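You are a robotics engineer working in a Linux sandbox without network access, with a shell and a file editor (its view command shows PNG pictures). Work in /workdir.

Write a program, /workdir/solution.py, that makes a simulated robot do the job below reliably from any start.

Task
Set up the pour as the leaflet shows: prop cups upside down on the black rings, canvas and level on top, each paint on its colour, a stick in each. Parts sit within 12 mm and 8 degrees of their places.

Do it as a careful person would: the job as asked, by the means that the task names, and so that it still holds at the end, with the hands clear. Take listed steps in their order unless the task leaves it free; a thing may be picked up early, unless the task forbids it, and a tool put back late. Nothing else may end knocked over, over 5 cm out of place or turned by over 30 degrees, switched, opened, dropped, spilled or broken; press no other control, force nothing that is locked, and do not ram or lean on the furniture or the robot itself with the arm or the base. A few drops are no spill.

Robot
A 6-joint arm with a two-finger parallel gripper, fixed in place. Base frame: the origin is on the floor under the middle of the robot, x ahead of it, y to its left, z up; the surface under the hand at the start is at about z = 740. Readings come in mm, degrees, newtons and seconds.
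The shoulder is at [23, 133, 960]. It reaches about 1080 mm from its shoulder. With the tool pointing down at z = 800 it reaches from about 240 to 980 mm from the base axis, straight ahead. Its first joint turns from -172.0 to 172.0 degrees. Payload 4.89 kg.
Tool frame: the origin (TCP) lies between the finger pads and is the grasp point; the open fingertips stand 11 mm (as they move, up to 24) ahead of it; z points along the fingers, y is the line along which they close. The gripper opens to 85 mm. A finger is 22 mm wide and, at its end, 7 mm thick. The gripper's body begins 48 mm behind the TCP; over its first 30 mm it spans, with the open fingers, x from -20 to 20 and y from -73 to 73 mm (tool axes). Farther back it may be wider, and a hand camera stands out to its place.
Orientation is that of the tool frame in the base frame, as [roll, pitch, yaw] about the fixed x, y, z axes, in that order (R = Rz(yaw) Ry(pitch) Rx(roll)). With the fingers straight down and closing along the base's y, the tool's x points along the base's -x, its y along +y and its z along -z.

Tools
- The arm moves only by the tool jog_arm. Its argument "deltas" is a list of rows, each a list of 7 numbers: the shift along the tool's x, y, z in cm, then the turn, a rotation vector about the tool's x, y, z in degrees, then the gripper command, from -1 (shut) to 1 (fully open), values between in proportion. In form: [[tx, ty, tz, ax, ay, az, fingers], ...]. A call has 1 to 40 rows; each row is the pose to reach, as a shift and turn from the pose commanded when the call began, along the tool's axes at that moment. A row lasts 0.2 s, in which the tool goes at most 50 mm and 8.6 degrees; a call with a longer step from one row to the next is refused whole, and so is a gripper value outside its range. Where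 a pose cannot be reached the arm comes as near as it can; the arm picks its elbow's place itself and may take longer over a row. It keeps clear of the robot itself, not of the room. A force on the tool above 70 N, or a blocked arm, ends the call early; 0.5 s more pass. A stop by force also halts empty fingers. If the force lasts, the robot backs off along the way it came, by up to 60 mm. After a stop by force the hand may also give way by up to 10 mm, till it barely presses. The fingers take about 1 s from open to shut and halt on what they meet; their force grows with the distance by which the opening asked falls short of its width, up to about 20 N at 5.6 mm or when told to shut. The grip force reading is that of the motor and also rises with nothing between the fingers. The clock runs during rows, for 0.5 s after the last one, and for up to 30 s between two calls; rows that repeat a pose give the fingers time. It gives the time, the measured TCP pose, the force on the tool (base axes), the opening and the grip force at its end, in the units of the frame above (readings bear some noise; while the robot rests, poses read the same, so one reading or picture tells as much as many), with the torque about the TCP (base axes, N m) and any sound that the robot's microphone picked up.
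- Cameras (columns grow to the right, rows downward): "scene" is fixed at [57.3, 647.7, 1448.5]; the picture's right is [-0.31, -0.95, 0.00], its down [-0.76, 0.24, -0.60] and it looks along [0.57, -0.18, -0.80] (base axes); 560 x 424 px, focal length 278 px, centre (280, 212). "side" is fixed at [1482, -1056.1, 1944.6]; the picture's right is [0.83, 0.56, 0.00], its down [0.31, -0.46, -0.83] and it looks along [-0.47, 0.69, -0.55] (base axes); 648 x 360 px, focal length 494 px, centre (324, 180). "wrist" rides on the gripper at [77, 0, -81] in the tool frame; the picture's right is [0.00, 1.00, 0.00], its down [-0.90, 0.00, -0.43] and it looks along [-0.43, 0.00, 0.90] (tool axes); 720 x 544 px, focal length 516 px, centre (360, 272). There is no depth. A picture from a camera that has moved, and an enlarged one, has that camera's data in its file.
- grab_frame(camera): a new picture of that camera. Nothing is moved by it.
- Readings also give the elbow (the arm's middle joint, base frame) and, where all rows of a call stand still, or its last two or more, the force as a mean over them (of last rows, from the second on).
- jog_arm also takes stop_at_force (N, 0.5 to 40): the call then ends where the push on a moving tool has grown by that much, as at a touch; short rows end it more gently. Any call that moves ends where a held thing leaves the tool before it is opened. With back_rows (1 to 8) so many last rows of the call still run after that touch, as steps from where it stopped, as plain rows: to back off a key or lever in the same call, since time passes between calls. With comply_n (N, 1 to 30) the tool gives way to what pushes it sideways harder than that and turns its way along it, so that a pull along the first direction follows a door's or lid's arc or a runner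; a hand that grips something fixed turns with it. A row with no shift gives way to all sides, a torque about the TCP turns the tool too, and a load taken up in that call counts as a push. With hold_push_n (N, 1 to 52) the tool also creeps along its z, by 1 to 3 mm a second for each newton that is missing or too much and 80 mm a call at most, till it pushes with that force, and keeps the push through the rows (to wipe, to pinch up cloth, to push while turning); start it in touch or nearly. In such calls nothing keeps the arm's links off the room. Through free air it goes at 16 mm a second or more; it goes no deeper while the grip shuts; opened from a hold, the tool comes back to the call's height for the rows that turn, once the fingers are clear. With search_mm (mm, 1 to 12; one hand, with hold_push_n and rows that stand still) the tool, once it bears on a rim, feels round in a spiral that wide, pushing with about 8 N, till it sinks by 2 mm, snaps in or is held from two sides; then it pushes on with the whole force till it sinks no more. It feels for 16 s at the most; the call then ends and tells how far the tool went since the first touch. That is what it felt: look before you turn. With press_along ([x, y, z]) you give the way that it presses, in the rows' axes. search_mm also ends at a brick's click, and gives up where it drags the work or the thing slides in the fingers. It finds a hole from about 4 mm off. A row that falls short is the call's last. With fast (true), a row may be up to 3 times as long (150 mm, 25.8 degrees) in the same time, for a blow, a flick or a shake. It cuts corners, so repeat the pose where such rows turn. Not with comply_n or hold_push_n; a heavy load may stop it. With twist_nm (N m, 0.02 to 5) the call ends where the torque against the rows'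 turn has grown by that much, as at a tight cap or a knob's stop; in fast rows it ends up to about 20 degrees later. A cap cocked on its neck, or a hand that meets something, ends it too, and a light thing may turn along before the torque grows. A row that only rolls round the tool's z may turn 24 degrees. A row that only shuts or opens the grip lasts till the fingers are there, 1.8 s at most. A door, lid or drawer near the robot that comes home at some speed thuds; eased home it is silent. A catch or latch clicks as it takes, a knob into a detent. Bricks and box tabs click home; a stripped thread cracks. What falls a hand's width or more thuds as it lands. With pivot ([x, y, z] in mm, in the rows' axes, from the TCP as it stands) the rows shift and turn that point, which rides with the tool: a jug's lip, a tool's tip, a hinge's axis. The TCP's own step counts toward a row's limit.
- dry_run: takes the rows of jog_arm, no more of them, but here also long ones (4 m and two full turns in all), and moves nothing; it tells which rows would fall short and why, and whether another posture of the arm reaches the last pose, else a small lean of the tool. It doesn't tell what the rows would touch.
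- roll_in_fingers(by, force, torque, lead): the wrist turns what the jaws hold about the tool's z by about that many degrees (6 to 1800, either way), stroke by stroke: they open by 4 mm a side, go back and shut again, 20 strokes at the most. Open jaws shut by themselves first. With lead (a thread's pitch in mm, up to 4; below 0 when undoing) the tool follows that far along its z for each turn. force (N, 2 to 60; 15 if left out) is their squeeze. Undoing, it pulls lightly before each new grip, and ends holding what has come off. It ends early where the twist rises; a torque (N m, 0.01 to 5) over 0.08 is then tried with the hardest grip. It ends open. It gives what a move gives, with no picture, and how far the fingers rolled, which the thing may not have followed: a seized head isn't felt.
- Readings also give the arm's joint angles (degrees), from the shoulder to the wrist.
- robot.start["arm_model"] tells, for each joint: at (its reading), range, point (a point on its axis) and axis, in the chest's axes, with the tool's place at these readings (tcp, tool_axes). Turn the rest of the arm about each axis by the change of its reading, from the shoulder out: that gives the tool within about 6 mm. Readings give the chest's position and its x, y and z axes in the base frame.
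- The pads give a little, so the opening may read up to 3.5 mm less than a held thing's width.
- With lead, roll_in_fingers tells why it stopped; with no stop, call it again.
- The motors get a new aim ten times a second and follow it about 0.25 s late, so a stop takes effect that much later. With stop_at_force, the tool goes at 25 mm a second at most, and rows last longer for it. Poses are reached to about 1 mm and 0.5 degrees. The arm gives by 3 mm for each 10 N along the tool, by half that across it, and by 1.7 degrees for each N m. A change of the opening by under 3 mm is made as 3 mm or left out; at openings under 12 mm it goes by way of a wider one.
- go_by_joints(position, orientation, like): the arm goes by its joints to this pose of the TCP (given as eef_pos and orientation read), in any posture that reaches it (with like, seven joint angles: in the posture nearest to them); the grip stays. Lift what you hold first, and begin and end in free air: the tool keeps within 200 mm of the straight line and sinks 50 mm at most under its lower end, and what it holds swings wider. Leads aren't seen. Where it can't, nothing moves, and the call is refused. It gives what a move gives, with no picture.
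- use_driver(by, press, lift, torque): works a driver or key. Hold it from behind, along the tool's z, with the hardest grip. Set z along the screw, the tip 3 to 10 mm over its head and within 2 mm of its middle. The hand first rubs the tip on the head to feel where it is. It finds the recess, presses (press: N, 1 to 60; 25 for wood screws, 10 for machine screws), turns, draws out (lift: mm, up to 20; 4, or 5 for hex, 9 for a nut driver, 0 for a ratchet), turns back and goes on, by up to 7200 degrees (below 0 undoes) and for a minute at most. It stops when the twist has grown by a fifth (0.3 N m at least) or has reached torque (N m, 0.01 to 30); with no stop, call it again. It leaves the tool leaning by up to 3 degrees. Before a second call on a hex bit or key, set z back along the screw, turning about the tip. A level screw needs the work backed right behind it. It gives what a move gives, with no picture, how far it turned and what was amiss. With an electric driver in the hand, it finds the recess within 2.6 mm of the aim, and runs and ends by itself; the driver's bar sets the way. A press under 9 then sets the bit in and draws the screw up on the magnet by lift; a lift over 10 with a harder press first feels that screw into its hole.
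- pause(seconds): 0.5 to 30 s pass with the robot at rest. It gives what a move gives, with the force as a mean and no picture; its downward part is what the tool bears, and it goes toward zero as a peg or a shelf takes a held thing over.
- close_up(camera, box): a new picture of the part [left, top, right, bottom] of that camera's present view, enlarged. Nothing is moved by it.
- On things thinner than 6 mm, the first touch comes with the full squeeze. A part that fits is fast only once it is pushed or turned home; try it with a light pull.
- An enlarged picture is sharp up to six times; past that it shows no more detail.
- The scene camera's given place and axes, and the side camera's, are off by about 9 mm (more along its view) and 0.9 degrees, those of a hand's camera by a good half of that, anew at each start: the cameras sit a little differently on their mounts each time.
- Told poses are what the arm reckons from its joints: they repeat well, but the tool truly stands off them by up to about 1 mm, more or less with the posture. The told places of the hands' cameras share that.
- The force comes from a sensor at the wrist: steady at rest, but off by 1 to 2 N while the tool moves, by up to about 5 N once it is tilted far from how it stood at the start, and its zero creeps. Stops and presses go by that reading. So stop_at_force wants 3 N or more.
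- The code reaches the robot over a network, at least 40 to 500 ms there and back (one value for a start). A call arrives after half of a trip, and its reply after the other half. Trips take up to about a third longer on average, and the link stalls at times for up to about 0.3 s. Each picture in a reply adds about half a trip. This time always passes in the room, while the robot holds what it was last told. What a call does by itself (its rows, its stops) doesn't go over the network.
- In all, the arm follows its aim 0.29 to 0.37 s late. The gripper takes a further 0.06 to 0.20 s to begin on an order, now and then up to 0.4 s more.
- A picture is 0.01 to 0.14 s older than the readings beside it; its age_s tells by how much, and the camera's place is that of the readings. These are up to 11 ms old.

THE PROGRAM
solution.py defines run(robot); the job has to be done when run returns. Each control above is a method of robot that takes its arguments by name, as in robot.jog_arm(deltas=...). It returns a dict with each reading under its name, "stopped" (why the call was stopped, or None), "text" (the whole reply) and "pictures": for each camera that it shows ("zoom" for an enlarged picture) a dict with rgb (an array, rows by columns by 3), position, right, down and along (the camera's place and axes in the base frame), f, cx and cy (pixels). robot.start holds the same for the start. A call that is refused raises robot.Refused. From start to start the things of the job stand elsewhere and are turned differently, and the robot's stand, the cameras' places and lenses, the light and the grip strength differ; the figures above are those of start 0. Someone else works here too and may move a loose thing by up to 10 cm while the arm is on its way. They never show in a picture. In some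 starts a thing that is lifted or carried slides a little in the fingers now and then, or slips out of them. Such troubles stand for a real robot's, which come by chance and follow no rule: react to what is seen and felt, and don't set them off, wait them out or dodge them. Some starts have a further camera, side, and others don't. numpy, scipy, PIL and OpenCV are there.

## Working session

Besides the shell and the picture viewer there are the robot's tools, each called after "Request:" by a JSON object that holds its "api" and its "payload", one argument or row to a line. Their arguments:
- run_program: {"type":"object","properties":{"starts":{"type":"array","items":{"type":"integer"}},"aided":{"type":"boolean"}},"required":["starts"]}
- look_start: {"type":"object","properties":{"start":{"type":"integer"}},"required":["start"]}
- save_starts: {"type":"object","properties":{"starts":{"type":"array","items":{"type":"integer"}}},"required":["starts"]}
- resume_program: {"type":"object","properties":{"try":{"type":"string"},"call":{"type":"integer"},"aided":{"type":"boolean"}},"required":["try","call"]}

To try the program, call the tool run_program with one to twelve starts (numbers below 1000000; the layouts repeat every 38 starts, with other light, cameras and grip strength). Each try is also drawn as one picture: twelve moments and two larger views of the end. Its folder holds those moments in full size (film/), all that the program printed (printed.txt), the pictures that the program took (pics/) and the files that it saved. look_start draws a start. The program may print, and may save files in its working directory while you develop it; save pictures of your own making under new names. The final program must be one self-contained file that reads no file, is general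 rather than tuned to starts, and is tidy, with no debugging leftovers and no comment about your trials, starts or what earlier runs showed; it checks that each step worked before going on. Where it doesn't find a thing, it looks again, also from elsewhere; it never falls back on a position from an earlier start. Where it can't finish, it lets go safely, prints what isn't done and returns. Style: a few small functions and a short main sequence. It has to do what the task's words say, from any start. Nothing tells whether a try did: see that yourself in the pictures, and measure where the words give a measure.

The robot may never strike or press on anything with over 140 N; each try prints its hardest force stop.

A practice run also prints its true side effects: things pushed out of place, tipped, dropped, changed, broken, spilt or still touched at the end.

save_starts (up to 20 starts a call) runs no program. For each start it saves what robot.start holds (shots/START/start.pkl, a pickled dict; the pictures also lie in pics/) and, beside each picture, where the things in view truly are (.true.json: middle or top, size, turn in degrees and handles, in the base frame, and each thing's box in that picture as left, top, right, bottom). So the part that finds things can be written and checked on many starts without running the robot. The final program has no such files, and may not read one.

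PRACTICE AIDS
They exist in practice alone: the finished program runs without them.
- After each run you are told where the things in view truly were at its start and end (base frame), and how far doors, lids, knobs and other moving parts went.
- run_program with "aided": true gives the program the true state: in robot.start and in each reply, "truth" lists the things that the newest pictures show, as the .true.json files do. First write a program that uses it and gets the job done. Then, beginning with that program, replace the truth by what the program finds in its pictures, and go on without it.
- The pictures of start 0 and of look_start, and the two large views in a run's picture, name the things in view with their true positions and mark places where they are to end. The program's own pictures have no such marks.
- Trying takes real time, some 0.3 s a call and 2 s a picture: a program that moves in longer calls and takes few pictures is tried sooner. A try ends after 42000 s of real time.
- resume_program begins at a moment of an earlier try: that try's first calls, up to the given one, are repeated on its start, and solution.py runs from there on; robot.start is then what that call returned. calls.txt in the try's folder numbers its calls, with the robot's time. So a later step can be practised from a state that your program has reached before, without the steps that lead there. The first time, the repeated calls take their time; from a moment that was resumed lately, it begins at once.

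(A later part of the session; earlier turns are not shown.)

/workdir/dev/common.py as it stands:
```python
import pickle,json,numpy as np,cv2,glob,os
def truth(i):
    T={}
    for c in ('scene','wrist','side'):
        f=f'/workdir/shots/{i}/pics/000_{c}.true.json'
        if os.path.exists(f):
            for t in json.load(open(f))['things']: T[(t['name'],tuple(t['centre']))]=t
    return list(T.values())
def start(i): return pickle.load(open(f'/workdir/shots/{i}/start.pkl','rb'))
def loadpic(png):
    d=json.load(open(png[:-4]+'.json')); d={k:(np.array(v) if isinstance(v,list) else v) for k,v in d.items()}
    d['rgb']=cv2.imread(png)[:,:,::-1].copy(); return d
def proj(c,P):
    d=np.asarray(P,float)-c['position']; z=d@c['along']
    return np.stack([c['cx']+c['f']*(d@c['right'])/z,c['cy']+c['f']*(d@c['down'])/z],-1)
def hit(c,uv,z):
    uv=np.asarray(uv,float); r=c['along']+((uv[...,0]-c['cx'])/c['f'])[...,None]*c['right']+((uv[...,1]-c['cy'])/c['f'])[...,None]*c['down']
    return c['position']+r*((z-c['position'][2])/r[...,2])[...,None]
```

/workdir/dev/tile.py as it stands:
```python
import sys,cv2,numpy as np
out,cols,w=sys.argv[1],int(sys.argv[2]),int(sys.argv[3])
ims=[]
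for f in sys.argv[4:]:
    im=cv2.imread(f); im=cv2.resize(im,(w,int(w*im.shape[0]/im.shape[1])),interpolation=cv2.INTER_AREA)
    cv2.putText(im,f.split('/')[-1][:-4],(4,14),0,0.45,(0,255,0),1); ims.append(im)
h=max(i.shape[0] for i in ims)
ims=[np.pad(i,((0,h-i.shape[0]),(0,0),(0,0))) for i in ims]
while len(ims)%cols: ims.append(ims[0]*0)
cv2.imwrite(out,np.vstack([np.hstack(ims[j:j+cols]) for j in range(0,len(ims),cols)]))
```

Request:
{"api": "run_program", "payload": {
  "starts": [0,5,7,8,12,13],
  "aided": true
}}

```text
start 0: the program ran to its end; ended at 647 s after 425 calls; force stops 0; side effects: pour prop2 broken; picture: runs/015_start0/film.png
truly, at the start (base frame, mm): marked pouring tray middle [480.0, 392.0, 746.0], turned -53.0 degrees; empty prop cup middle [352.0, 653.0, 768.0], turned -44.0 degrees; empty prop cup middle [269.0, 738.0, 768.0], turned -51.0 degrees; empty prop cup middle [441.0, 739.0, 768.0], turned -45.0 degrees; empty prop cup middle [407.0, 865.0, 768.0], turned -79.0 degrees; oblong blank canvas middle [248.0, 564.0, 788.0], turned -44.0 degrees; pocket level middle [652.0, 511.0, 754.0], turned 111.0 degrees; pink banded cup middle [930.0, 258.0, 768.0], turned -115.0 degrees; short stir stick middle [765.0, 282.0, 803.0], turned -45.0 degrees; blue banded cup middle [770.0, -38.0, 768.0], turned 178.0 degrees; short stir stick middle [793.0, 253.0, 803.0], turned -45.0 degrees; purple banded cup middle [849.0, 317.0, 768.0], turned -25.0 degrees; short stir stick middle [819.0, 227.0, 803.0], turned 135.0 degrees; teal banded cup middle [797.0, 124.0, 768.0], turned 148.0 degrees; short stir stick middle [847.0, 199.0, 803.0], turned 135.0 degrees; stick holder middle [806.0, 240.0, 758.0], turned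 -45.0 degrees
truly, at the end (base frame, mm): marked pouring tray middle [480.0, 392.0, 746.0], turned -53.0 degrees; empty prop cup middle [351.0, 654.0, 768.0], turned -41.0 degrees; empty prop cup middle [269.0, 738.0, 768.0], turned -58.0 degrees; empty prop cup middle [440.0, 740.0, 768.0], turned -43.0 degrees; empty prop cup middle [407.0, 865.0, 768.0], turned -79.0 degrees; oblong blank canvas middle [248.0, 564.0, 788.0], turned -44.0 degrees; pocket level middle [652.0, 511.0, 754.0], turned 111.0 degrees; pink banded cup middle [930.0, 258.0, 768.0], turned -115.0 degrees; blue banded cup middle [768.0, -38.0, 768.0], turned 177.0 degrees; purple banded cup middle [847.0, 318.0, 768.0], turned -24.0 degrees; teal banded cup middle [797.0, 124.0, 768.0], turned 137.0 degrees; leaflet middle [774.0, 626.0, 873.0], turned -52.0 degrees

start 5: the program ran to its end; ended at 391 s after 215 calls; force stops 0; side effects: pour prop1 broken; picture: runs/015_start5/film.png
truly, at the start (base frame, mm): marked pouring tray middle [430.0, 435.0, 746.0], turned -45.0 degrees; empty prop cup middle [439.0, 716.0, 768.0], turned -77.0 degrees; empty prop cup middle [270.0, 734.0, 768.0], turned -79.0 degrees; empty prop cup middle [359.0, 765.0, 768.0], turned -53.0 degrees; empty prop cup middle [386.0, 864.0, 768.0], turned -21.0 degrees; oblong blank canvas middle [189.0, 594.0, 788.0], turned -42.0 degrees; pocket level middle [617.0, 529.0, 754.0], turned 72.0 degrees; pink banded cup middle [670.0, 97.0, 768.0], turned 122.0 degrees; short stir stick middle [745.0, 261.0, 803.0], turned -39.0 degrees; blue banded cup middle [591.0, 160.0, 768.0], turned 164.0 degrees; short stir stick middle [776.0, 236.0, 803.0], turned -39.0 degrees;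 purple banded cup middle [698.0, 189.0, 768.0], turned -120.0 degrees; short stir stick middle [804.0, 213.0, 803.0], turned 141.0 degrees; teal banded cup middle [775.0, 57.0, 768.0], turned 148.0 degrees; short stir stick middle [835.0, 187.0, 803.0], turned 141.0 degrees; stick holder middle [790.0, 224.0, 758.0], turned -39.0 degrees
truly, at the end (base frame, mm):

start 7: the program ran to its end; ended at 470 s after 284 calls; force stops 0; side effects: pour prop1 broken; pour cup purple broken; picture: runs/015_start7/film.png
truly, at the start (base frame, mm): marked pouring tray middle [566.0, 506.0, 746.0], turned -47.0 degrees; empty prop cup middle [402.0, 716.0, 768.0], turned -57.0 degrees; empty prop cup middle [333.0, 781.0, 768.0], turned -48.0 degrees; empty prop cup middle [473.0, 820.0, 768.0], turned -18.0 degrees; empty prop cup middle [392.0, 891.0, 768.0], turned -35.0 degrees; oblong blank canvas middle [260.0, 658.0, 788.0], turned -35.0 degrees; pocket level middle [640.0, 661.0, 754.0], turned 128.0 degrees; pink banded cup middle [782.0, 124.0, 768.0], turned -1.0 degrees; blue banded cup middle [899.0, 90.0, 768.0], turned 14.0 degrees; purple banded cup middle [692.0, 222.0, 768.0], turned 120.0 degrees; teal banded cup middle [977.0, 370.0, 768.0], turned -49.0 degrees
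truly, at the end (base frame, mm): marked pouring tray middle [566.0, 506.0, 746.0], turned -47.0 degrees; empty prop cup middle [401.0, 716.0, 768.0], turned -59.0 degrees; empty prop cup middle [333.0, 780.0, 768.0], turned -48.0 degrees; empty prop cup middle [473.0, 820.0, 768.0], turned -18.0 degrees; empty prop cup middle [392.0, 891.0, 768.0], turned -35.0 degrees; oblong blank canvas middle [260.0, 658.0, 788.0], turned -35.0 degrees; pocket level middle [640.0, 661.0, 754.0], turned 128.0 degrees; pink banded cup middle [782.0, 122.0, 768.0], turned 0.0 degrees; blue banded cup middle [899.0, 90.0, 768.0], turned 11.0 degrees; purple banded cup middle [692.0, 222.0, 768.0], turned 120.0 degrees; teal banded cup middle [977.0, 370.0, 768.0], turned -49.0 degrees

start 8: the program ran to its end; ended at 698 s after 399 calls; force stops 0; side effects: pour prop2 broken; pour prop3 broken; pour cup pink broken; picture: runs/015_start8/film.png
truly, at the start (base frame, mm): marked pouring tray middle [379.0, 405.0, 746.0], turned -49.0 degrees; empty prop cup middle [245.0, 689.0, 768.0], turned -63.0 degrees; empty prop cup middle [152.0, 770.0, 768.0], turned -48.0 degrees; empty prop cup middle [360.0, 738.0, 768.0], turned -43.0 degrees; empty prop cup middle [295.0, 816.0, 768.0], turned -75.0 degrees; oblong blank canvas middle [128.0, 575.0, 788.0], turned -68.0 degrees; pocket level middle [456.0, 650.0, 754.0], turned -22.0 degrees; pink banded cup middle [672.0, 243.0, 768.0], turned 108.0 degrees; short stir stick middle [663.0, 421.0, 803.0], turned -37.0 degrees; blue banded cup middle [596.0, 131.0, 768.0], turned -1.0 degrees; short stir stick middle [695.0, 397.0, 803.0], turned -37.0 degrees; purple banded cup middle [799.0, 268.0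, 768.0], turned 26.0 degrees; short stir stick middle [724.0, 375.0, 803.0], turned 143.0 degrees; teal banded cup middle [790.0, 143.0, 768.0], turned 153.0 degrees; short stir stick middle [756.0, 350.0, 803.0], turned 143.0 degrees; stick holder middle [710.0, 386.0, 758.0], turned -37.0 degrees
truly, at the end (base frame, mm): marked pouring tray middle [379.0, 405.0, 746.0], turned -49.0 degrees; empty prop cup middle [309.0, 700.0, 768.0], turned -59.0 degrees; empty prop cup middle [151.0, 770.0, 768.0], turned -50.0 degrees; empty prop cup middle [359.0, 739.0, 768.0], turned -42.0 degrees; empty prop cup middle [295.0, 816.0, 768.0], turned -79.0 degrees; oblong blank canvas middle [128.0, 575.0, 788.0], turned -68.0 degrees; pocket level middle [456.0, 650.0, 754.0], turned -22.0 degrees; pink banded cup middle [672.0, 243.0, 768.0], turned 107.0 degrees; blue banded cup middle [596.0, 131.0, 768.0], turned -1.0 degrees; short stir stick middle [695.0, 397.0, 803.0], turned -37.0 degrees; purple banded cup middle [798.0, 269.0, 768.0], turned 26.0 degrees; short stir stick middle [724.0, 375.0, 803.0], turned 143.0 degrees; teal banded cup middle [789.0, 143.0, 768.0], turned 154.0 degrees; short stir stick middle [756.0, 350.0, 803.0], turned 143.0 degrees; canvas rest block middle [128.0, 575.0, 760.0], turned -68.0 degrees; leaflet middle [653.0, 740.0, 873.0], turned -50.0 degrees

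start 12: the program ran to its end; ended at 305 s after 199 calls; force stops 0; side effects: none; picture: runs/015_start12/film.png
truly, at the start (base frame, mm): marked pouring tray middle [508.0, 417.0, 746.0], turned -42.0 degrees; empty prop cup middle [517.0, 700.0, 768.0], turned -35.0 degrees; empty prop cup middle [300.0, 778.0, 768.0], turned -61.0 degrees; empty prop cup middle [462.0, 792.0, 768.0], turned -13.0 degrees; empty prop cup middle [390.0, 733.0, 768.0], turned -23.0 degrees; oblong blank canvas middle [277.0, 571.0, 788.0], turned -47.0 degrees; pocket level middle [778.0, 454.0, 754.0], turned 11.0 degrees; pink banded cup middle [725.0, 135.0, 768.0], turned 1.0 degrees; short stir stick middle [814.0, 319.0, 803.0], turned -51.0 degrees; blue banded cup middle [759.0, 240.0, 768.0], turned 160.0 degrees; short stir stick middle [839.0, 288.0, 803.0], turned -51.0 degrees; purple banded cup middle [941.0, 319.0, 768.0], turned 109.0 degrees; short stir stick middle [862.0, 259.0, 803.0], turned 129.0 degrees; teal banded cup middle [823.0, 173.0, 768.0], turned -17.0 degrees
truly, at the end (base frame, mm):

start 13: the program ran to its end; ended at 667 s after 394 calls; force stops 0; side effects: none; picture: runs/015_start13/film.png
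truly, at the start (base frame, mm): marked pouring tray middle [477.0, 470.0, 746.0], turned 146.0 degrees; empty prop cup middle [262.0, 681.0, 768.0], turned -52.0 degrees; empty prop cup middle [181.0, 751.0, 768.0], turned -39.0 degrees; empty prop cup middle [352.0, 758.0, 768.0], turned -33.0 degrees; empty prop cup middle [251.0, 820.0, 768.0], turned -21.0 degrees; oblong blank canvas middle [97.0, 618.0, 788.0], turned -34.0 degrees; pocket level middle [815.0, 306.0, 754.0], turned -106.0 degrees; pink banded cup middle [490.0, 134.0, 768.0], turned 108.0 degrees; short stir stick middle [694.0, 282.0, 803.0], turned -45.0 degrees; blue banded cup middle [776.0, 50.0, 768.0], turned -100.0 degrees; short stir stick middle [722.0, 254.0, 803.0], turned -45.0 degrees; purple banded cup middle [592.0, 190.0, 768.0], turned -43.0 degrees; short stir stick middle [748.0, 228.0, 803.0], turned 135.0 degrees; teal banded cup middle [899.0, 272.0, 768.0], turned 150.0 degrees; short stir stick middle [777.0, 199.0, 803.0], turned 135.0 degrees; stick holder middle [735.0, 241.0, 758.0], turned -45.0 degrees
truly, at the end (base frame, mm):
```

```bash
cd /workdir && for s in 0 5 7 8 12 13; do echo == $s; python - <<EOF
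import re
for l in open('runs/015_start$s/log.txt'):
    h,t=l.strip().split(' | ')
    if '^' not in t: print(h,t); continue
    a,b=t.split(' ^ '); a=a.split(); b=b.split()
    odd=len(a)>2 or 'L' in t or 'CRACK' in t or float(b[-2].split('/')[1].rstrip('LCRAK'))<0.6
    if odd: print(h[0]+h[-9:].lstrip('abdenpro'),' '.join(a[:5]),'^',' '.join(b) if ('L' in ''.join(b) or 'CR' in ''.join(b)) else b[-2])
    else: print(h[0]+h[-9:].lstrip('abdenpro'),'ok',b[-2],end='; ')
EOF
done
```

```text
== 0
b 772 44.5 ok 45.6/3.2; b 769 42 44.9/6.8 44.9/6.9 44.9/6.7 44.9/6.5 44.9/6.9 ^ 44.9/7.1
b 769 44 47.3/6.6 47.3/5.9 47.3/6.2 47.3/6.1 47.3/6.3 ^ 47.3/5.1
b 772 44.5 ok 45.9/3.8; b 769 42 45.2/6.6 45.2/6.3 45.2/6.3 45.2/6.7 45.2/7.1 ^ 45.2/6.2
b 769 44 ok 45.6/4.9; b 772 44.5 ok 46.2/4.2; b 769 44 ok 46.9/5.4; b 769 42 44.9/6.3 45.2/6.6 45.6/6.6 45.6/6.5 45.6/6.8 ^ 45.2/6.4
p 770 42 ok 43.2/5.4; p 781 42 ok 42.8/2.8; p 770 45.5 ok 44.5/3.2; p 770 43.5 46.2/9.4L 45.2/0.1 41.5/13.1 43.9/3.7 43.5/2.0 ^ 43.5/1.7
p 770 47.5 ok 48.3/1.4; p 781 44.5 ok 45.2/1.4; p 781 44.5 47.3/5.0L 44.9/2.0 44.5/1.5 ^ 44.5/2.1
p 781 42 ok 43.2/2.2; p 770 43.5 43.9/7.2 40.8/0.1 43.5/4.0 45.6/7.4 42.2/15.2 ^ 43.2/2.6
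p 770 42 45.9/7.2L 51.3/0.1 40.1/14.4 42.8/1.1CRACK 43.2/2.5 ^ 43.2/2.3
p 770 42 40.1/14.5 43.2/6.1 47.3/9.5 43.9/0.1 42.5/7.0 ^ 43.9/3.5L 42.5/0.1L 42.5/0.1 42.5/0.1 43.2/2.5 dz14.6
p 770 43.5 45.9/5.4L 53.7/0.1 47.9/0.1 42.8/11.1 44.5/4.6 ^ 43.5/2.0
p 770 47.5 47.9/0.1 47.9/0.1 ^ 47.6/0.0
p 781 44.5 44.9/0.6 44.9/0.4 ^ 44.9/0.5
p 781 42 51.3/0.9L 42.2/2.3 42.2/1.9 ^ 42.2/2.3
p 770 45.5 ok 45.6/2.3; == 5
b 769 42 42.4/0.0 42.4/0.0 ^ 42.4/0.0
banded 772 44.5 moved
b 772 44.5 ok 45.6/4.0; b 769 44 46.0/7.4 46.0/5.8 46.0/6.1 ^ 45.6/6.0
b 769 42 ok 44.1/6.2; b 769 42 44.8/8.1 44.8/9.0 44.8/8.5 44.8/8.2 44.8/8.5 ^ 44.1/8.0
b 772 44.5 46.0/5.4 54.0/0.0 45.6/8.1 46.0/3.9 46.0/3.2 ^ 46.0/3.2
b 769 44 49.6/1.0L 44.8/3.7 44.8/4.0 ^ 45.2/3.0
b 769 44 ok 45.6/5.2; b 772 44.5 ok 46.4/4.3; b 769 42 44.8/7.4 44.8/7.7 44.8/8.4 44.8/8.1 44.8/8.1 ^ 44.1/6.9
p 770 42 44.1/8.5LCRACK 42.4/3.4 42.4/3.3 ^ 42.4/3.2
p 781 42 ok 43.1/2.7; prop 781 44.5 gone
prop 770 47.5 gone
== 7
b 772 44.5 ok 46.0/4.4; b 769 42 ok 44.0/5.6; b 769 44 ok 45.6/3.5; b 769 42 ok 43.6/6.2; b 769 44 ok 45.2/3.8; b 772 44.5 50.0/1.5L 45.2/4.0 45.2/3.6 ^ 45.2/4.3
b 772 44.5 ok 45.6/3.1; b 769 42 43.6/6.4 43.6/6.5 ^ 43.2/1.8LCRACK 42.8/1.5 42.8/1.5 42.8/1.4 42.8/0.9 dz1.4
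p 781 42 ok 42.4/2.2; p 770 42 ok 42.8/4.8; p 770 47.5 ok 48.0/0.9; p 781 44.5 ok 44.0/1.1; p 770 43.5 44.8/2.4LCRACK 44.0/1.7 43.6/1.5 ^ 43.6/1.9
p 770 43.5 ok 44.8/3.0; p 781 44.5 ok 44.8/1.1; p 781 42 ok 42.8/2.1; p 770 47.5 ok 48.0/1.6; p 770 45.5 ok 45.6/1.9; p 770 42 46.4/15.0L 42.8/3.3 42.8/3.1 ^ 42.8/3.5
== 8
b 769 42 ok 44.3/6.6; b 769 44 ok 45.7/3.9; b 772 44.5 44.6/19.6 45.7/7.9CRACK 45.4/2.3 45.4/2.2 ^ 45.4/3.0
b 769 44 ok 45.4/4.8; b 769 42 44.3/8.1 44.3/9.4 44.3/8.7 ^ 43.9/7.7
b 772 44.5 ok 46.1/4.6; b 769 44 46.4/5.5L 43.9/2.7 44.3/2.8 ^ 44.3/3.0
b 772 44.5 43.6/15.9 45.4/2.0 45.4/1.7 ^ 45.4/1.7
b 769 42 ok 42.8/4.1; b 769 42 ok 43.9/6.8; b 769 44 47.9/9.7L 48.2/11.5 54.0/0.4 45.7/3.6 45.7/3.3 ^ 45.7/2.8
b 772 44.5 42.8/26.1 44.6/0.1 42.5/14.4 45.4/4.1 45.4/3.5 ^ 45.4/3.6
p 781 44.5 ok 45.4/1.4; p 770 43.5 44.3/1.5L 44.3/2.3 ^ 44.3/1.4
p 770 45.5 ok 46.1/1.4; p 770 47.5 47.9/0.2 47.9/0.0 ^ 47.9/0.1
prop 770 42 moved
p 781 42 ok 42.8/1.9; p 770 42 43.2/9.1LCRACK 43.2/3.1 43.9/6.5 50.0/0.7 42.5/2.2 ^ 42.5/2.2
p 781 42 42.8/2.3LCRACK 42.8/1.7 ^ 42.8/1.4
p 781 42 43.2/2.0L 42.8/2.0 ^ 42.5/1.6
p 770 45.5 ok 46.1/1.2; p 770 47.5 46.1/1.5 46.1/0.7 46.1/0.9 46.1/1.1 46.1/1.4 ^ 46.1/1.0
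p 770 42 ok 43.2/3.2; p 781 44.5 ok 45.4/1.0; p 770 43.5 46.1/7.7L 44.3/2.6 44.3/2.3 ^ 44.3/1.6
== 12
b 769 44 ok 46.0/3.5; b 772 44.5 ok 46.4/4.6; b 769 42 45.6/7.5 45.6/7.2 45.6/7.4 45.6/7.4 45.6/7.1 ^ 44.8/6.1
b 772 44.5 ok 46.4/4.8; b 769 42 45.2/7.1 45.2/6.6 45.2/6.6 45.2/6.8 45.2/6.7 ^ 45.2/6.4
b 769 44 ok 45.6/4.6; b 769 42 45.2/5.8 45.2/6.0 45.2/6.1 45.2/6.8 45.2/6.5 ^ 44.4/6.0
b 769 44 ok 46.0/5.1; b 772 44.5 ok 46.0/4.5; p 770 47.5 ok 48.0/1.8; p 770 42 ok 44.0/4.9; prop 781 42 gone
prop 781 42 gone
prop 770 47.5 gone
== 13
b 772 44.5 ok 46.0/4.1; b 769 42 ok 44.1/4.9; b 769 44 ok 45.6/3.1; b 772 44.5 ok 45.6/3.5; b 769 42 ok 44.1/5.9; b 769 44 ok 45.2/4.7; b 772 44.5 ok 46.4/3.4; b 769 42 44.9/6.5 44.9/6.7 44.9/6.5 44.9/6.8 44.9/7.3 ^ 44.1/6.4
b 769 44 ok 45.2/4.2; p 781 42 ok 42.9/2.6; p 770 42 ok 43.3/4.4; p 770 45.5 44.9/0.1 46.0/1.6 46.0/1.2 ^ 46.0/1.9L 46.0/1.5 46.0/1.7 46.0/1.3 46.0/1.3 dz-1.4
p 770 43.5 ok 44.5/2.0; p 781 44.5 45.2/2.0 45.2/1.7 ^ 45.2/0.4 44.5/0.1L 44.5/0.1 44.5/0.1 44.5/0.0 dz3.5
p 770 47.5 48.8/3.0L 48.4/2.4 ^ 47.6/0.8
p 770 47.5 48.0/0.0 48.0/0.1 ^ 48.0/0.0
prop 770 45.5 moved
p 781 42 ok 42.5/2.1; p 770 47.5 48.0/2.0 48.0/1.8 ^ 48.0/1.5 48.0/0.5 47.6/0.1L 47.6/0.1 47.6/0.1 dz-2.9
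p 770 42 ok 43.7/3.9; p 781 44.5 ok 44.9/0.9; p 770 43.5 ok 44.9/3.1; p 770 45.5 ok 46.4/1.9; p 770 45.5 ok 46.0/1.9; p 770 43.5 ok 44.9/3.0; p 781 44.5 ok 44.9/1.3; p 770 42 ok 43.3/4.0; prop 770 47.5 gone
```

```bash
cd /workdir && ls runs/015_start5/pics/*.png | tail -4; ls runs/015_start12/pics/*.png | tail -4; python dev/tile.py pics/t.png 4 300 $(ls runs/015_start5/pics/*wrist.png | tail -4) $(ls runs/015_start12/pics/*wrist.png | tail -4) $(ls runs/015_start5/film/*.png | tail -2) $(ls runs/015_start12/film/*.png | tail -2)
```

```text
runs/015_start5/pics/214_wrist.png
runs/015_start5/pics/234_wrist.png
runs/015_start5/pics/250_wrist.png
runs/015_start5/pics/255_wrist.png
runs/015_start12/pics/210_wrist.png
runs/015_start12/pics/225_wrist.png
runs/015_start12/pics/231_wrist.png
runs/015_start12/pics/236_wrist.png
```

View /workdir/pics/t.png

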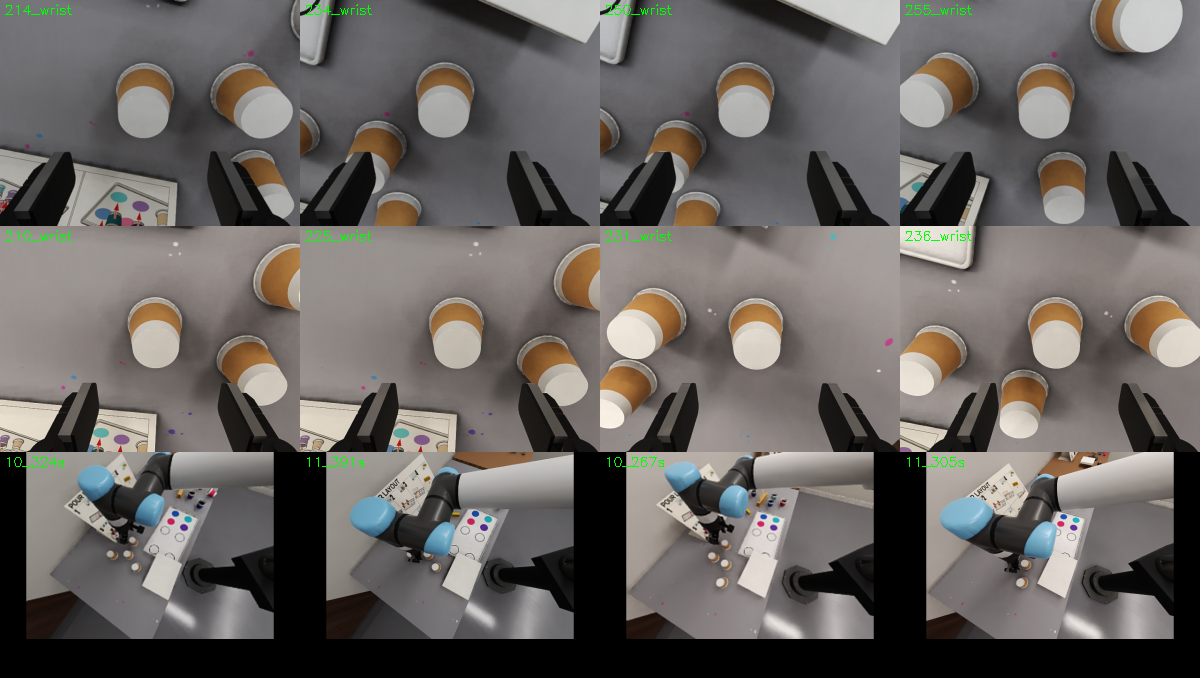

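```bash
cd /workdir && cat > dev/stats.py <<'EOF'
import sys; sys.path.insert(0,'/workdir/dev')
from common import *
def d2(a): return np.array([np.cos(np.radians(a)),np.sin(np.radians(a))])
def boxdist(p,c,yaw,h):
    d=np.array(p)-c; q=np.abs([d@d2(yaw),d@d2(yaw+90)])-h
    return np.linalg.norm(np.maximum(q,0))+min(max(q),0)
for i in range(38):
    T=truth(i); g=lambda n:[t for t in T if n in t['name']]
    tr=g('tray')[0]; c=np.array(tr['centre'][:2]); y=(tr['yaw']+90)%180-90
    A,B=d2(y),d2(y+90)
    cv=g('blank canvas')[0]; cc=np.array(cv['centre'][:2]); cy=(cv['yaw']+90)%180-90
    ring=[boxdist(c+a*A+b*B,cc,cy,np.array([101.5,76])) for a,b in((-162,-56),(-162,56))]
    props=sorted([(boxdist(t['centre'][:2],cc,cy,np.array([101.5,76])),(np.array(t['centre'][:2])-cc)@d2(cy),(np.array(t['centre'][:2])-cc)@d2(cy+90)) for t in g('prop')])
    lv=g('level')[0]; lf=g('leaflet')
    s=''
    if lf: L=np.array(lf[0]['centre'][:2]); s='leaf a%d b%d y%d'%((L-c)@A,(L-c)@B,lf[0]['yaw']-y)
    print(i,'tray',c.astype(int),int(tr['yaw']),'cv r%d'%np.hypot(*(cc-[60,0])),int(cy),'ring',np.round(ring).astype(int),'props',[tuple(int(v) for v in p) for p in props[:2]],'lvl %d'%boxdist(lv['centre'][:2],cc,cy,np.array([101.5,76])),s)
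EOF
python dev/stats.py; python dev/tile.py pics/t.png 4 400 $(for i in 3 10 13 15 19 22 26 29 31 33 35 37; do echo shots/$i/pics/000_scene.png; done)
```

```text
0 tray [480 392] -53 cv r594 -44 ring [16 54] props [(60, 12, 136), (63, -105, 139)] lvl 280 
1 tray [470 551] -51 cv r745 -53 ring [25 66] props [(47, -118, 120), (67, -10, 143)] lvl 470 
2 tray [464 410] -45 cv r585 -62 ring [17 82] props [(46, -103, 122), (82, -22, 158)] lvl 303 
3 tray [467 388] -50 cv r609 -53 ring [65 86] props [(67, -106, 142), (81, 33, 157)] lvl 451 
4 tray [513 402] -47 cv r601 -46 ring [29 59] props [(67, -26, 143), (165, 59, 241)] lvl 543 
5 tray [430 435] -45 cv r607 -42 ring [19 40] props [(82, -33, 158), (164, 11, 240)] lvl 306 
6 tray [504 372] -41 cv r567 -37 ring [21 31] props [(64, 24, 140), (72, -54, 148)] lvl 375 
7 tray [566 506] -47 cv r687 -35 ring [ 66 110] props [(52, 83, 128), (66, -10, 142)] lvl 253 
8 tray [379 405] -49 cv r579 -68 ring [15 93] props [(72, -171, 95), (75, -61, 151)] lvl 256 
9 tray [530 375] -54 cv r586 -40 ring [ 62 108] props [(58, 32, 134), (83, -41, 159)] lvl 488 
10 tray [478 489] -49 cv r671 -39 ring [35 70] props [(74, 52, 150), (83, -72, 159)] lvl 434 
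11 tray [496 520] -43 cv r722 -38 ring [43 53] props [(69, 52, 145), (85, -75, 161)] lvl 250 
12 tray [508 417] -42 cv r610 -47 ring [12 30] props [(88, -135, 157), (117, -41, 193)] lvl 387 
13 tray [477 470] 146 cv r619 -34 ring [134 151] props [(68, 101, 144), (81, -4, 157)] lvl 671 
14 tray [432 453] 128 cv r647 -46 ring [32 63] props [(54, -58, 130), (56, 28, 132)] lvl 534 
15 tray [496 410] 122 cv r621 -61 ring [ 78 163] props [(68, -56, 144), (93, 33, 169)] lvl 275 
16 tray [362 437] -38 cv r663 -61 ring [119 106] props [(72, -44, 148), (102, 61, 178)] lvl 587 
17 tray [439 515] -49 cv r747 -46 ring [ 95 107] props [(52, 29, 128), (161, -21, 237)] lvl 327 
18 tray [544 494] -49 cv r711 -45 ring [ 95 127] props [(59, -7, 135), (71, 81, 147)] lvl 550 
19 tray [432 459] -47 cv r638 -38 ring [58 86] props [(60, 68, 136), (77, -23, 153)] lvl 228 
20 tray [444 496] -50 cv r685 -72 ring [ 32 122] props [(61, -148, 114), (97, -33, 173)] lvl 367 
21 tray [522 403] -44 cv r585 -40 ring [46 76] props [(59, 30, 135), (84, -54, 160)] lvl 277 
22 tray [468 476] -43 cv r699 -51 ring [106 108] props [(50, -65, 126), (71, 71, 147)] lvl 289 
23 tray [517 433] -46 cv r616 -54 ring [29 85] props [(61, -110, 137), (68, 2, 144)] lvl 507 
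24 tray [490 483] -44 cv r656 -48 ring [ 64 103] props [(61, -99, 137), (86, 25, 162)] lvl 433 
25 tray [410 458] -38 cv r592 -52 ring [35 86] props [(62, -99, 138), (77, -15, 153)] lvl 536 
26 tray [443 352] -44 cv r610 -51 ring [134 126] props [(63, -10, 139), (165, -60, 241)] lvl 334 
27 tray [552 418] -40 cv r619 -58 ring [43 74] props [(60, -106, 136), (73, 6, 149)] lvl 237 
28 tray [564 408] 137 cv r603 -49 ring [54 91] props [(59, -84, 135), (95, 8, 171)] lvl 360 
29 tray [438 445] -36 cv r625 -33 ring [35 41] props [(68, 53, 144), (90, -67, 166)] lvl 614 
30 tray [494 327] -46 cv r577 -48 ring [125 130] props [(52, -72, 128), (61, 29, 137)] lvl 363 
31 tray [483 556] -55 cv r688 -40 ring [ 39 138] props [(60, 27, 136), (70, -94, 146)] lvl 524 
32 tray [399 459] -45 cv r660 -52 ring [73 82] props [(47, -94, 123), (97, 12, 173)] lvl 296 
33 tray [565 571] -44 cv r722 -45 ring [ 64 134] props [(63, 57, 139), (66, -23, 142)] lvl 547 
34 tray [485 518] -46 cv r703 -67 ring [15 85] props [(67, -156, 116), (144, -63, 220)] lvl 298 
35 tray [558 368] -44 cv r621 -49 ring [84 82] props [(59, 17, 135), (187, 155, 255)] lvl 438 
36 tray [475 484] -40 cv r695 -33 ring [ 99 113] props [(68, 111, 143), (73, -15, 149)] lvl 194 
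37 tray [491 446] -44 cv r600 -39 ring [ 58 102] props [(59, 47, 135), (85, -43, 161)] lvl 538 
```

View /workdir/pics/t.png

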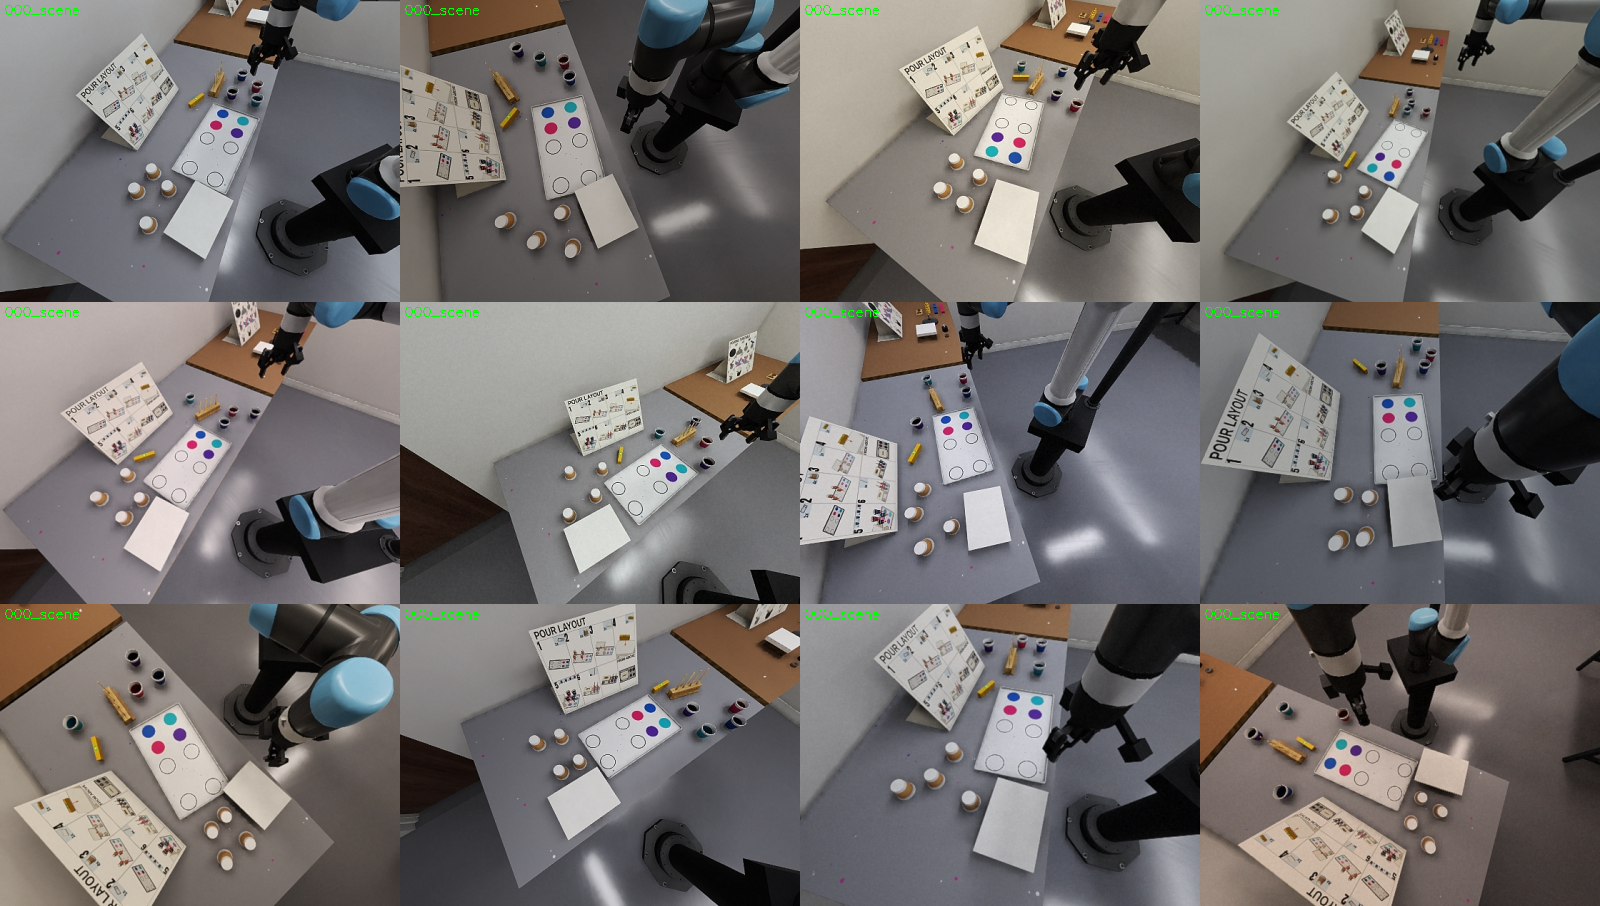

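```bash
cd /workdir && cat > dev/proto.py <<'EOF'
import numpy as np, cv2, pickle
from scipy.spatial.transform import Rotation as Rot
UP=np.array([0,0,1.])
def d3(a): return np.array([np.cos(np.radians(a)),np.sin(np.radians(a)),0])
def ang(v): return np.degrees(np.arctan2(v[1],v[0]))
def down(h,lean=0.): return Rot.from_euler('ZY',[h,180-lean],degrees=True)
def side(h,pitch,cam=1): return down(h,90-pitch)*Rot.from_euler('z',90*cam,degrees=True)
def at(p,z): return np.array([p[0],p[1],z],float)
def tip(g): return 24.3-.95*(57-np.sqrt(57**2-(g/2-5)**2))
LOG=open('log.txt','w')
def log(*a): print(*a,file=LOG,flush=True)
class Arm:
    def __init__(s,robot): s.robot=robot; s.gap=85; s.take(robot.start)
    def take(s,r):
        s.now=r; s.p=np.array(r['eef_pos']); s.R=Rot.from_euler('xyz',r['orientation'],degrees=True)
        if r.get('stopped') or r.get('heard'): log('   !',r['t'],r['stopped'],r.get('heard'),r['contact_force'])
        return r
    def path(s,poses,step=35,turn=7,**kw):
        rows=[]; p0,R0,g0=s.p,s.R,s.gap
        for p,R,g in poses:
            rv=(R0.inv()*R).as_rotvec(degrees=True)
            n=max(1,int(np.ceil(max(np.linalg.norm(p-p0)/step,np.linalg.norm(rv)/turn))))
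            for k in range(1,n+1):
                rows.append((p0+(p-p0)*k/n,R0*Rot.from_rotvec(rv*k/n,degrees=True),g))
            p0,R0=p,R
        rows.append(rows[-1])
        for i in range(0,len(rows),40):
            inv=s.R.inv()
            r=s.take(s.robot.jog_arm(deltas=[[*map(float,inv.apply(p-s.p)/10),*map(float,(inv*R).as_rotvec(degrees=True)),float(g/42.5-1)] for p,R,g in rows[i:i+40]],**kw))
            s.gap=rows[i:i+40][-1][2]
            if r['stopped']: return r
        if np.linalg.norm(s.p-p0)>3: log('   short',p0.round(),s.p)
        return r
    def move(s,p,R=None,gap=None,**kw): return s.path([(np.array(p,float),s.R if R is None else R,s.gap if gap is None else gap)],**kw)
    def grip(s,gap):
        s.gap=gap; return s.take(s.robot.jog_arm(deltas=[[0,0,0,0,0,0,float(gap/42.5-1)]]))
    def reach(s,poses):
        inv=s.R.inv()
        return 'every row is in reach' in s.robot.dry_run(deltas=[[*map(float,inv.apply(p-s.p)/10),*map(float,(inv*R).as_rotvec(degrees=True)),1.] for p,R in poses])['text']
    def show(s,tag): r=s.now; log(tag,r['t'],'p',r['eef_pos'],'F',r['contact_force'],'T',r['torque'],'gap',r['finger_gap'],r['grasp_force'],'q',r['joint angles'])
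def things(r,n): return [t for t in r['truth'] if n in t['name']]
def tell(a,n):
    out=[]
    for cam in ('scene','wrist'): out+=things(a.robot.grab_frame(camera=cam),n)
    log('   truth',sorted({(t['name'][:8],tuple(t['centre']),t['yaw'],t['tilt']) for t in out})); return out
def cup(a,p,q,zg,ask,hq):
    h=ang(p)
    for lean in (0,10,20,30,40):
        if a.reach([(at(p,900)+d3(h)*10,down(h,lean))]): break
    a.move(at(p,900),down(h,lean),68); a.move(at(p,zg),step=20); a.grip(ask); a.take(a.robot.pause(seconds=1.5)); a.show('cup lean %d'%lean)
    a.move(at(p,900),step=20); a.move(at(q,900),down(hq,lean)); a.move(at(q,zg+12),step=20); a.move(at(q,zg-2),step=1.5,stop_at_force=3); a.show(' set')
    a.grip(66); a.move(at(q,900))
def run(robot):
    a=Arm(robot); S=robot.start
    tr=things(S,'tray')[0]; c=at(tr['centre'],0); y=tr['yaw']; A,B=d3(y),d3(y+90)
    hb=y+90 if B@c>0 else y-90
    a.move(at(d3(50)*560,1000),down(50))
    for t,(u,v) in zip(sorted(things(S,'prop'),key=lambda t:np.hypot(*t['centre'][:2])),((1.5,-56),(1.5,56),(-162,56),(-162,-56))):
        cup(a,np.array(t['centre']),c+A*u+B*v,770,45.5,hb)
    cv=things(S,'blank canvas')[0]; p=at(cv['centre'],0); h=(cv['yaw']+90)%180; n=d3(h)
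    a.move(at(p+n*(76+11+10),880),down(h),85); a.move(at(a.p,784+11),step=20); a.move(at(p+n*(76+11-36),795),step=5); a.show('pushed')
    a.move(a.p+n*6); a.move(at(a.p,1000))
    cv=tell(a,'blank canvas')[0]; p=at(cv['centre'],0); h=(cv['yaw']+90)%180; n=d3(h)
    home=(at(d3(55)*520,1120),down(55)); a.move(*home); q0=a.now['joint angles']
    R=side(h,8); st=at(p-n*(76+30),1000)
    r=a.take(robot.go_by_joints(position=list(map(float,st)),orientation=list(map(float,R.as_euler('xyz',degrees=True))),like=[40,10,0,130,50,-90,90])); a.show('flipped'); log(r['text'][:300]); tell(a,'canvas')
    up=-R.apply([0,1,0]); up*=np.sign(up[2]); z=R.apply([0,0,1])
    edge=p-n*76
    def tcp(ze,g,depth): return at(edge,ze)+up*g/2+z*(depth-tip(g))
    a.move(tcp(777,85,-20),step=20); a.show('front'); robot.grab_frame(camera='wrist')
    a.move(tcp(777,85,28),step=8,stop_at_force=6); a.show('in'); tell(a,'blank')
    ze=780+152*np.sin(np.radians(8))
    a.path([(tcp(777+(ze-777)*min(1,k/10),85-5*k,28),R,85-5*k) for k in range(1,13)]); a.show('closing'); tell(a,'blank')
    a.path([(tcp(ze,17,28),R,20),(tcp(ze,17,28),R,0)]); a.grip(0); a.show('closed'); tell(a,'blank')
    a.move(a.p+UP*50,step=10); a.show('lifted'); tell(a,'blank')
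    q=c-A*80.2; n=d3(hb); R=side(hb,5); up=-R.apply([0,1,0]); up*=np.sign(up[2]); z=R.apply([0,0,1]); edge=q-n*76
    ze=798+150*np.sin(np.radians(5))
    a.move(tcp(ze+40,17,28),R,step=20,turn=4); a.show('over'); tell(a,'blank')
    a.move(tcp(ze+8,17,28),step=10); a.move(tcp(ze-2,17,28),step=1,stop_at_force=3); a.show('touch'); tell(a,'blank')
    p0=a.p
    a.path([(p0+UP*max(0,k-8)*1.0,R,17+4*k) for k in range(1,12)]); a.show('opened'); tell(a,'blank')
    a.move(a.p-z*50,step=10); a.show('out'); tell(a,'blank')
    a.move(at(a.p,1000))
    r=a.take(robot.go_by_joints(position=list(map(float,home[0])),orientation=list(map(float,home[1].as_euler('xyz',degrees=True))),like=q0)); a.show('back')
    lv=things(S,'level')[0]; p=np.array(lv['centre']); h=(lv['yaw']-ang(p)+90)%180-90+ang(p)
    a.move(at(p,920),down(h),45); a.move(at(p,770),step=20); a.grip(0); a.show('level'); a.move(at(p,920),step=20)
    hl=(y-h+90)%180-90+h
    a.move(at(q,920),down(hl)); a.move(at(q,855),step=20); a.move(at(q,842),step=1,stop_at_force=3); a.show('level set'); a.grip(45); a.move(at(q,920))
    spots=dict(purple=(87,-51.5),pink=(87,51.5),teal=(166.5,-51.5),blue=(166.5,51.5))
    for k,(u,v) in spots.items(): cup(a,np.array(things(S,k)[0]['centre']),c+A*u+B*v,770,46,hb-60)
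    sticks=sorted(things(S,'stir stick'),key=lambda t:np.hypot(*t['centre'][:2]))
    for i,(t,(u,v)) in enumerate(zip(sticks,sorted(spots.values(),key=lambda s:s[1]))):
        p=np.array(t['centre']); h=(t['yaw']+90)%180
        lean=20
        a.move(at(p,920),down(h,lean),24); a.move(at(p,858),step=15); a.grip(0); a.show('stick'); robot.grab_frame(camera='wrist'); a.move(at(p,930),step=10); tell(a,'stick')
        tilt=(33,25,15,33)[i]; B1=d3(y+90); s=np.sign(B@c)
        foot=at(c+A*u+B*v-B1*12,745); axis=UP*np.cos(np.radians(tilt))+B1*np.sin(np.radians(tilt))
        R=down(hb,lean-s*tilt)
        a.move(at(foot,0)+UP*(840+112)+B1*0,down(hb,lean)); a.move(foot+UP*(12+112),step=15); 
        a.path([(foot+UP*(12-k)+112*(UP*np.cos(np.radians(tilt*k/6))+B1*np.sin(np.radians(tilt*k/6))),down(hb,lean-s*tilt*k/6),0) for k in range(1,7)]); a.show('leaned')
        a.move(foot+axis*112-UP*4,step=1,stop_at_force=3); a.show('foot'); robot.grab_frame(camera='wrist'); a.grip(30); a.move(a.p+axis*40,step=15); a.move(at(a.p,950)); tell(a,'stick')
    a.move(at(c-d3(hb)*120,1050),down(hb)); tell(a,'')
EOF
cp dev/proto.py solution.py
```

```text
(no output)
```

Request:
{"api": "run_program", "payload": {
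  "starts": [3],
  "aided": true
}}

```text
start 3: the program crashed; ended at 106 s after 54 calls; force stops 0; side effects: none; picture: runs/016_start3/film.png
truly, at the start (base frame, mm): marked pouring tray middle [467.0, 388.0, 746.0], turned -50.0 degrees; empty prop cup middle [345.0, 661.0, 768.0], turned -64.0 degrees; empty prop cup middle [249.0, 764.0, 768.0], turned -64.0 degrees; empty prop cup middle [435.0, 695.0, 768.0], turned -36.0 degrees; empty prop cup middle [383.0, 774.0, 768.0], turned -31.0 degrees; oblong blank canvas middle [199.0, 593.0, 788.0], turned -53.0 degrees; pocket level middle [738.0, 384.0, 754.0], turned 114.0 degrees; pink banded cup middle [690.0, 64.0, 768.0], turned 175.0 degrees; short stir stick middle [763.0, 273.0, 803.0], turned -43.0 degrees; blue banded cup middle [799.0, 89.0, 768.0], turned 119.0 degrees; short stir stick middle [792.0, 246.0, 803.0], turned -43.0 degrees; purple banded cup middle [694.0, 206.0, 768.0], turned -97.0 degrees; short stir stick middle [819.0, 221.0, 803.0], turned 137.0 degrees; teal banded cup middle [602.0, 120.0, 768.0], turned -120.0 degrees; short stir stick middle [848.0, 194.0, 803.0], turned 137.0 degrees; stick holder middle [806.0, 234.0, 758.0], turned -43.0 degrees
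truly, at the end (base frame, mm): marked pouring tray middle [467.0, 388.0, 746.0], turned -50.0 degrees; empty prop cup middle [425.0, 350.0, 772.0], turned -87.0 degrees; empty prop cup middle [511.0, 423.0, 772.0], turned -95.0 degrees; empty prop cup middle [405.0, 548.0, 772.0], turned -55.0 degrees; empty prop cup middle [320.0, 476.0, 772.0], turned -56.0 degrees; oblong blank canvas middle [170.0, 572.0, 780.0], turned -53.0 degrees; pocket level middle [738.0, 384.0, 754.0], turned 114.0 degrees; pink banded cup middle [690.0, 64.0, 768.0], turned 175.0 degrees; blue banded cup middle [799.0, 89.0, 768.0], turned 119.0 degrees; purple banded cup middle [694.0, 206.0, 768.0], turned -97.0 degrees; teal banded cup middle [602.0, 120.0, 768.0], turned -120.0 degrees; short stir stick middle [848.0, 194.0, 803.0], turned 137.0 degrees; canvas rest block middle [198.0, 593.0, 760.0], turned -53.0 degrees
Traceback (most recent call last):
  File "solution.py", line 66, in run
    r=a.take(robot.go_by_joints(position=list(map(float,st)),orientation=list(map(float,R.as_euler('xyz',degrees=True))),like=[40,10,0,130,50,-90,90])); a.show('flipped'); log(r['text'][:300]); tell(a,'canvas')
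             ~~~~~~~~~~~~~~~~~~^^^^^^^^^^^^^^^^^^^^^^^^^^^^^^^^^^^^^^^^^^^^^^^^^^^^^^^^^^^^^^^^^^^^^^^^^^^^^^^^^^^^^^^^^^^^^^^^^^^^^^^^^^^^^^^^^^^^^^^
Refused: it found no way there; nothing moved
```

```bash
cd /workdir && cut -c1-200 runs/016_start3/log.txt; cat dev/kin_test.py | head -40
```

```text
cup lean 0 11.4 p [345.3, 661.2, 770.6] F [-0.1, 0.5, 1.2] T [-0.02, 0.0, 0.02] gap 46.0 2.2 q [55.9, 45.4, 0.0, 83.5, 128.9, 89.8, -6.6]
   ! 21.4 stopped in row 8: the force on the tool changed by as much as was asked; the commanded pose now lies on the row's line, as far along as the tool got None [0.0, 0.1, 0.1]
 set 21.4 p [425.4, 350.7, 774.3] F [0.0, 0.1, 0.1] T [-0.01, 0.01, 0.01] gap 46.0 2.5 q [28.5, 24.6, 0.0, 122.8, 147.5, 90.0, -11.4]
cup lean 0 34.7 p [249.3, 764.5, 770.4] F [-0.2, 0.2, 1.1] T [0.0, -0.04, 0.03] gap 45.6 3.1 q [66.2, 53.2, 0.0, 67.7, 120.8, 89.8, -5.7]
   ! 45.3 stopped in row 8: the force on the tool changed by as much as was asked; the commanded pose now lies on the row's line, as far along as the tool got None [-0.3, 0.5, 0.2]
 set 45.3 p [511.4, 422.9, 774.1] F [-0.3, 0.5, 0.2] T [-0.06, -0.04, 0.02] gap 45.6 2.5 q [30.5, 34.8, 0.0, 103.6, 138.6, 89.8, -9.3]
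cup lean 0 57.9 p [434.8, 695.2, 770.2] F [0.1, 0.4, 1.3] T [-0.03, -0.02, 0.0] gap 46.4 2.3 q [52.0, 53.5, 0.0, 67.2, 120.7, 90.2, -6.1]
   ! 67.1 stopped in row 9: the force on the tool changed by as much as was asked; the commanded pose now lies on the row's line, as far along as the tool got None [0.0, 0.0, 0.3]
 set 67.1 p [405.7, 548.1, 774.1] F [0.0, 0.0, 0.3] T [-0.01, 0.0, 0.02] gap 46.4 2.2 q [45.9, 37.7, 0.0, 97.9, 135.6, 90.1, 6.0]
cup lean 0 79.2 p [383.6, 773.8, 771.1] F [0.2, 0.0, 1.3] T [0.05, 0.03, -0.01] gap 46.4 2.4 q [58.0, 60.2, 0.0, 53.6, 113.9, 89.6, -6.1]
   ! 89.0 stopped in row 8: the force on the tool changed by as much as was asked; the commanded pose now lies on the row's line, as far along as the tool got None [-0.4, 0.5, 0.5]
 set 89.0 p [320.3, 476.2, 774.8] F [-0.4, 0.5, 0.5] T [-0.07, -0.05, 0.01] gap 46.0 2.2 q [47.1, 27.9, 0.0, 116.5, 144.1, 90.1, 7.0]
pushed 99.5 p [240.2, 623.4, 795.0] F [0.6, 0.4, -0.5] T [-0.03, 0.06, 0.01] gap 85.2 0.0 q [62.1, 35.8, 0.0, 97.4, 133.4, 90.3, 25.6]
   truth [('oblong b', (170.0, 572.0, 780.0), -53.0, 9)]
import sys; sys.path.insert(0,'/workdir/dev')
from common import *; from base import *
np.set_printoptions(precision=0,suppress=True,linewidth=200)
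for i in range(38):
    K=Kin(start(i))
    T=truth(i); g=lambda n:[t for t in T if n in t['name']]
    tr=g('tray')[0]; cv=g('blank')[0]; yaw=tr['yaw']; yaw=yaw-180 if yaw>90 else yaw
    d=lambda a:np.array([np.cos(np.radians(a)),np.sin(np.radians(a)),0])
    out=[]
    for c,y in ((np.array(cv['centre'])-35*d(cv['yaw']+90),cv['yaw']),(np.array(tr['centre'])-80*d(yaw),yaw)):
        p=c-76*d(y+90); p[2]=815
        R=side(y+90,5,1).as_matrix()
        q=K.ik(p,R,[40,10,130,50,-90,90]); out.append(q)
        if q is not None: out.append(K.fk(q)[2][[3,4,5]].ravel())
    print(i,*out)
```

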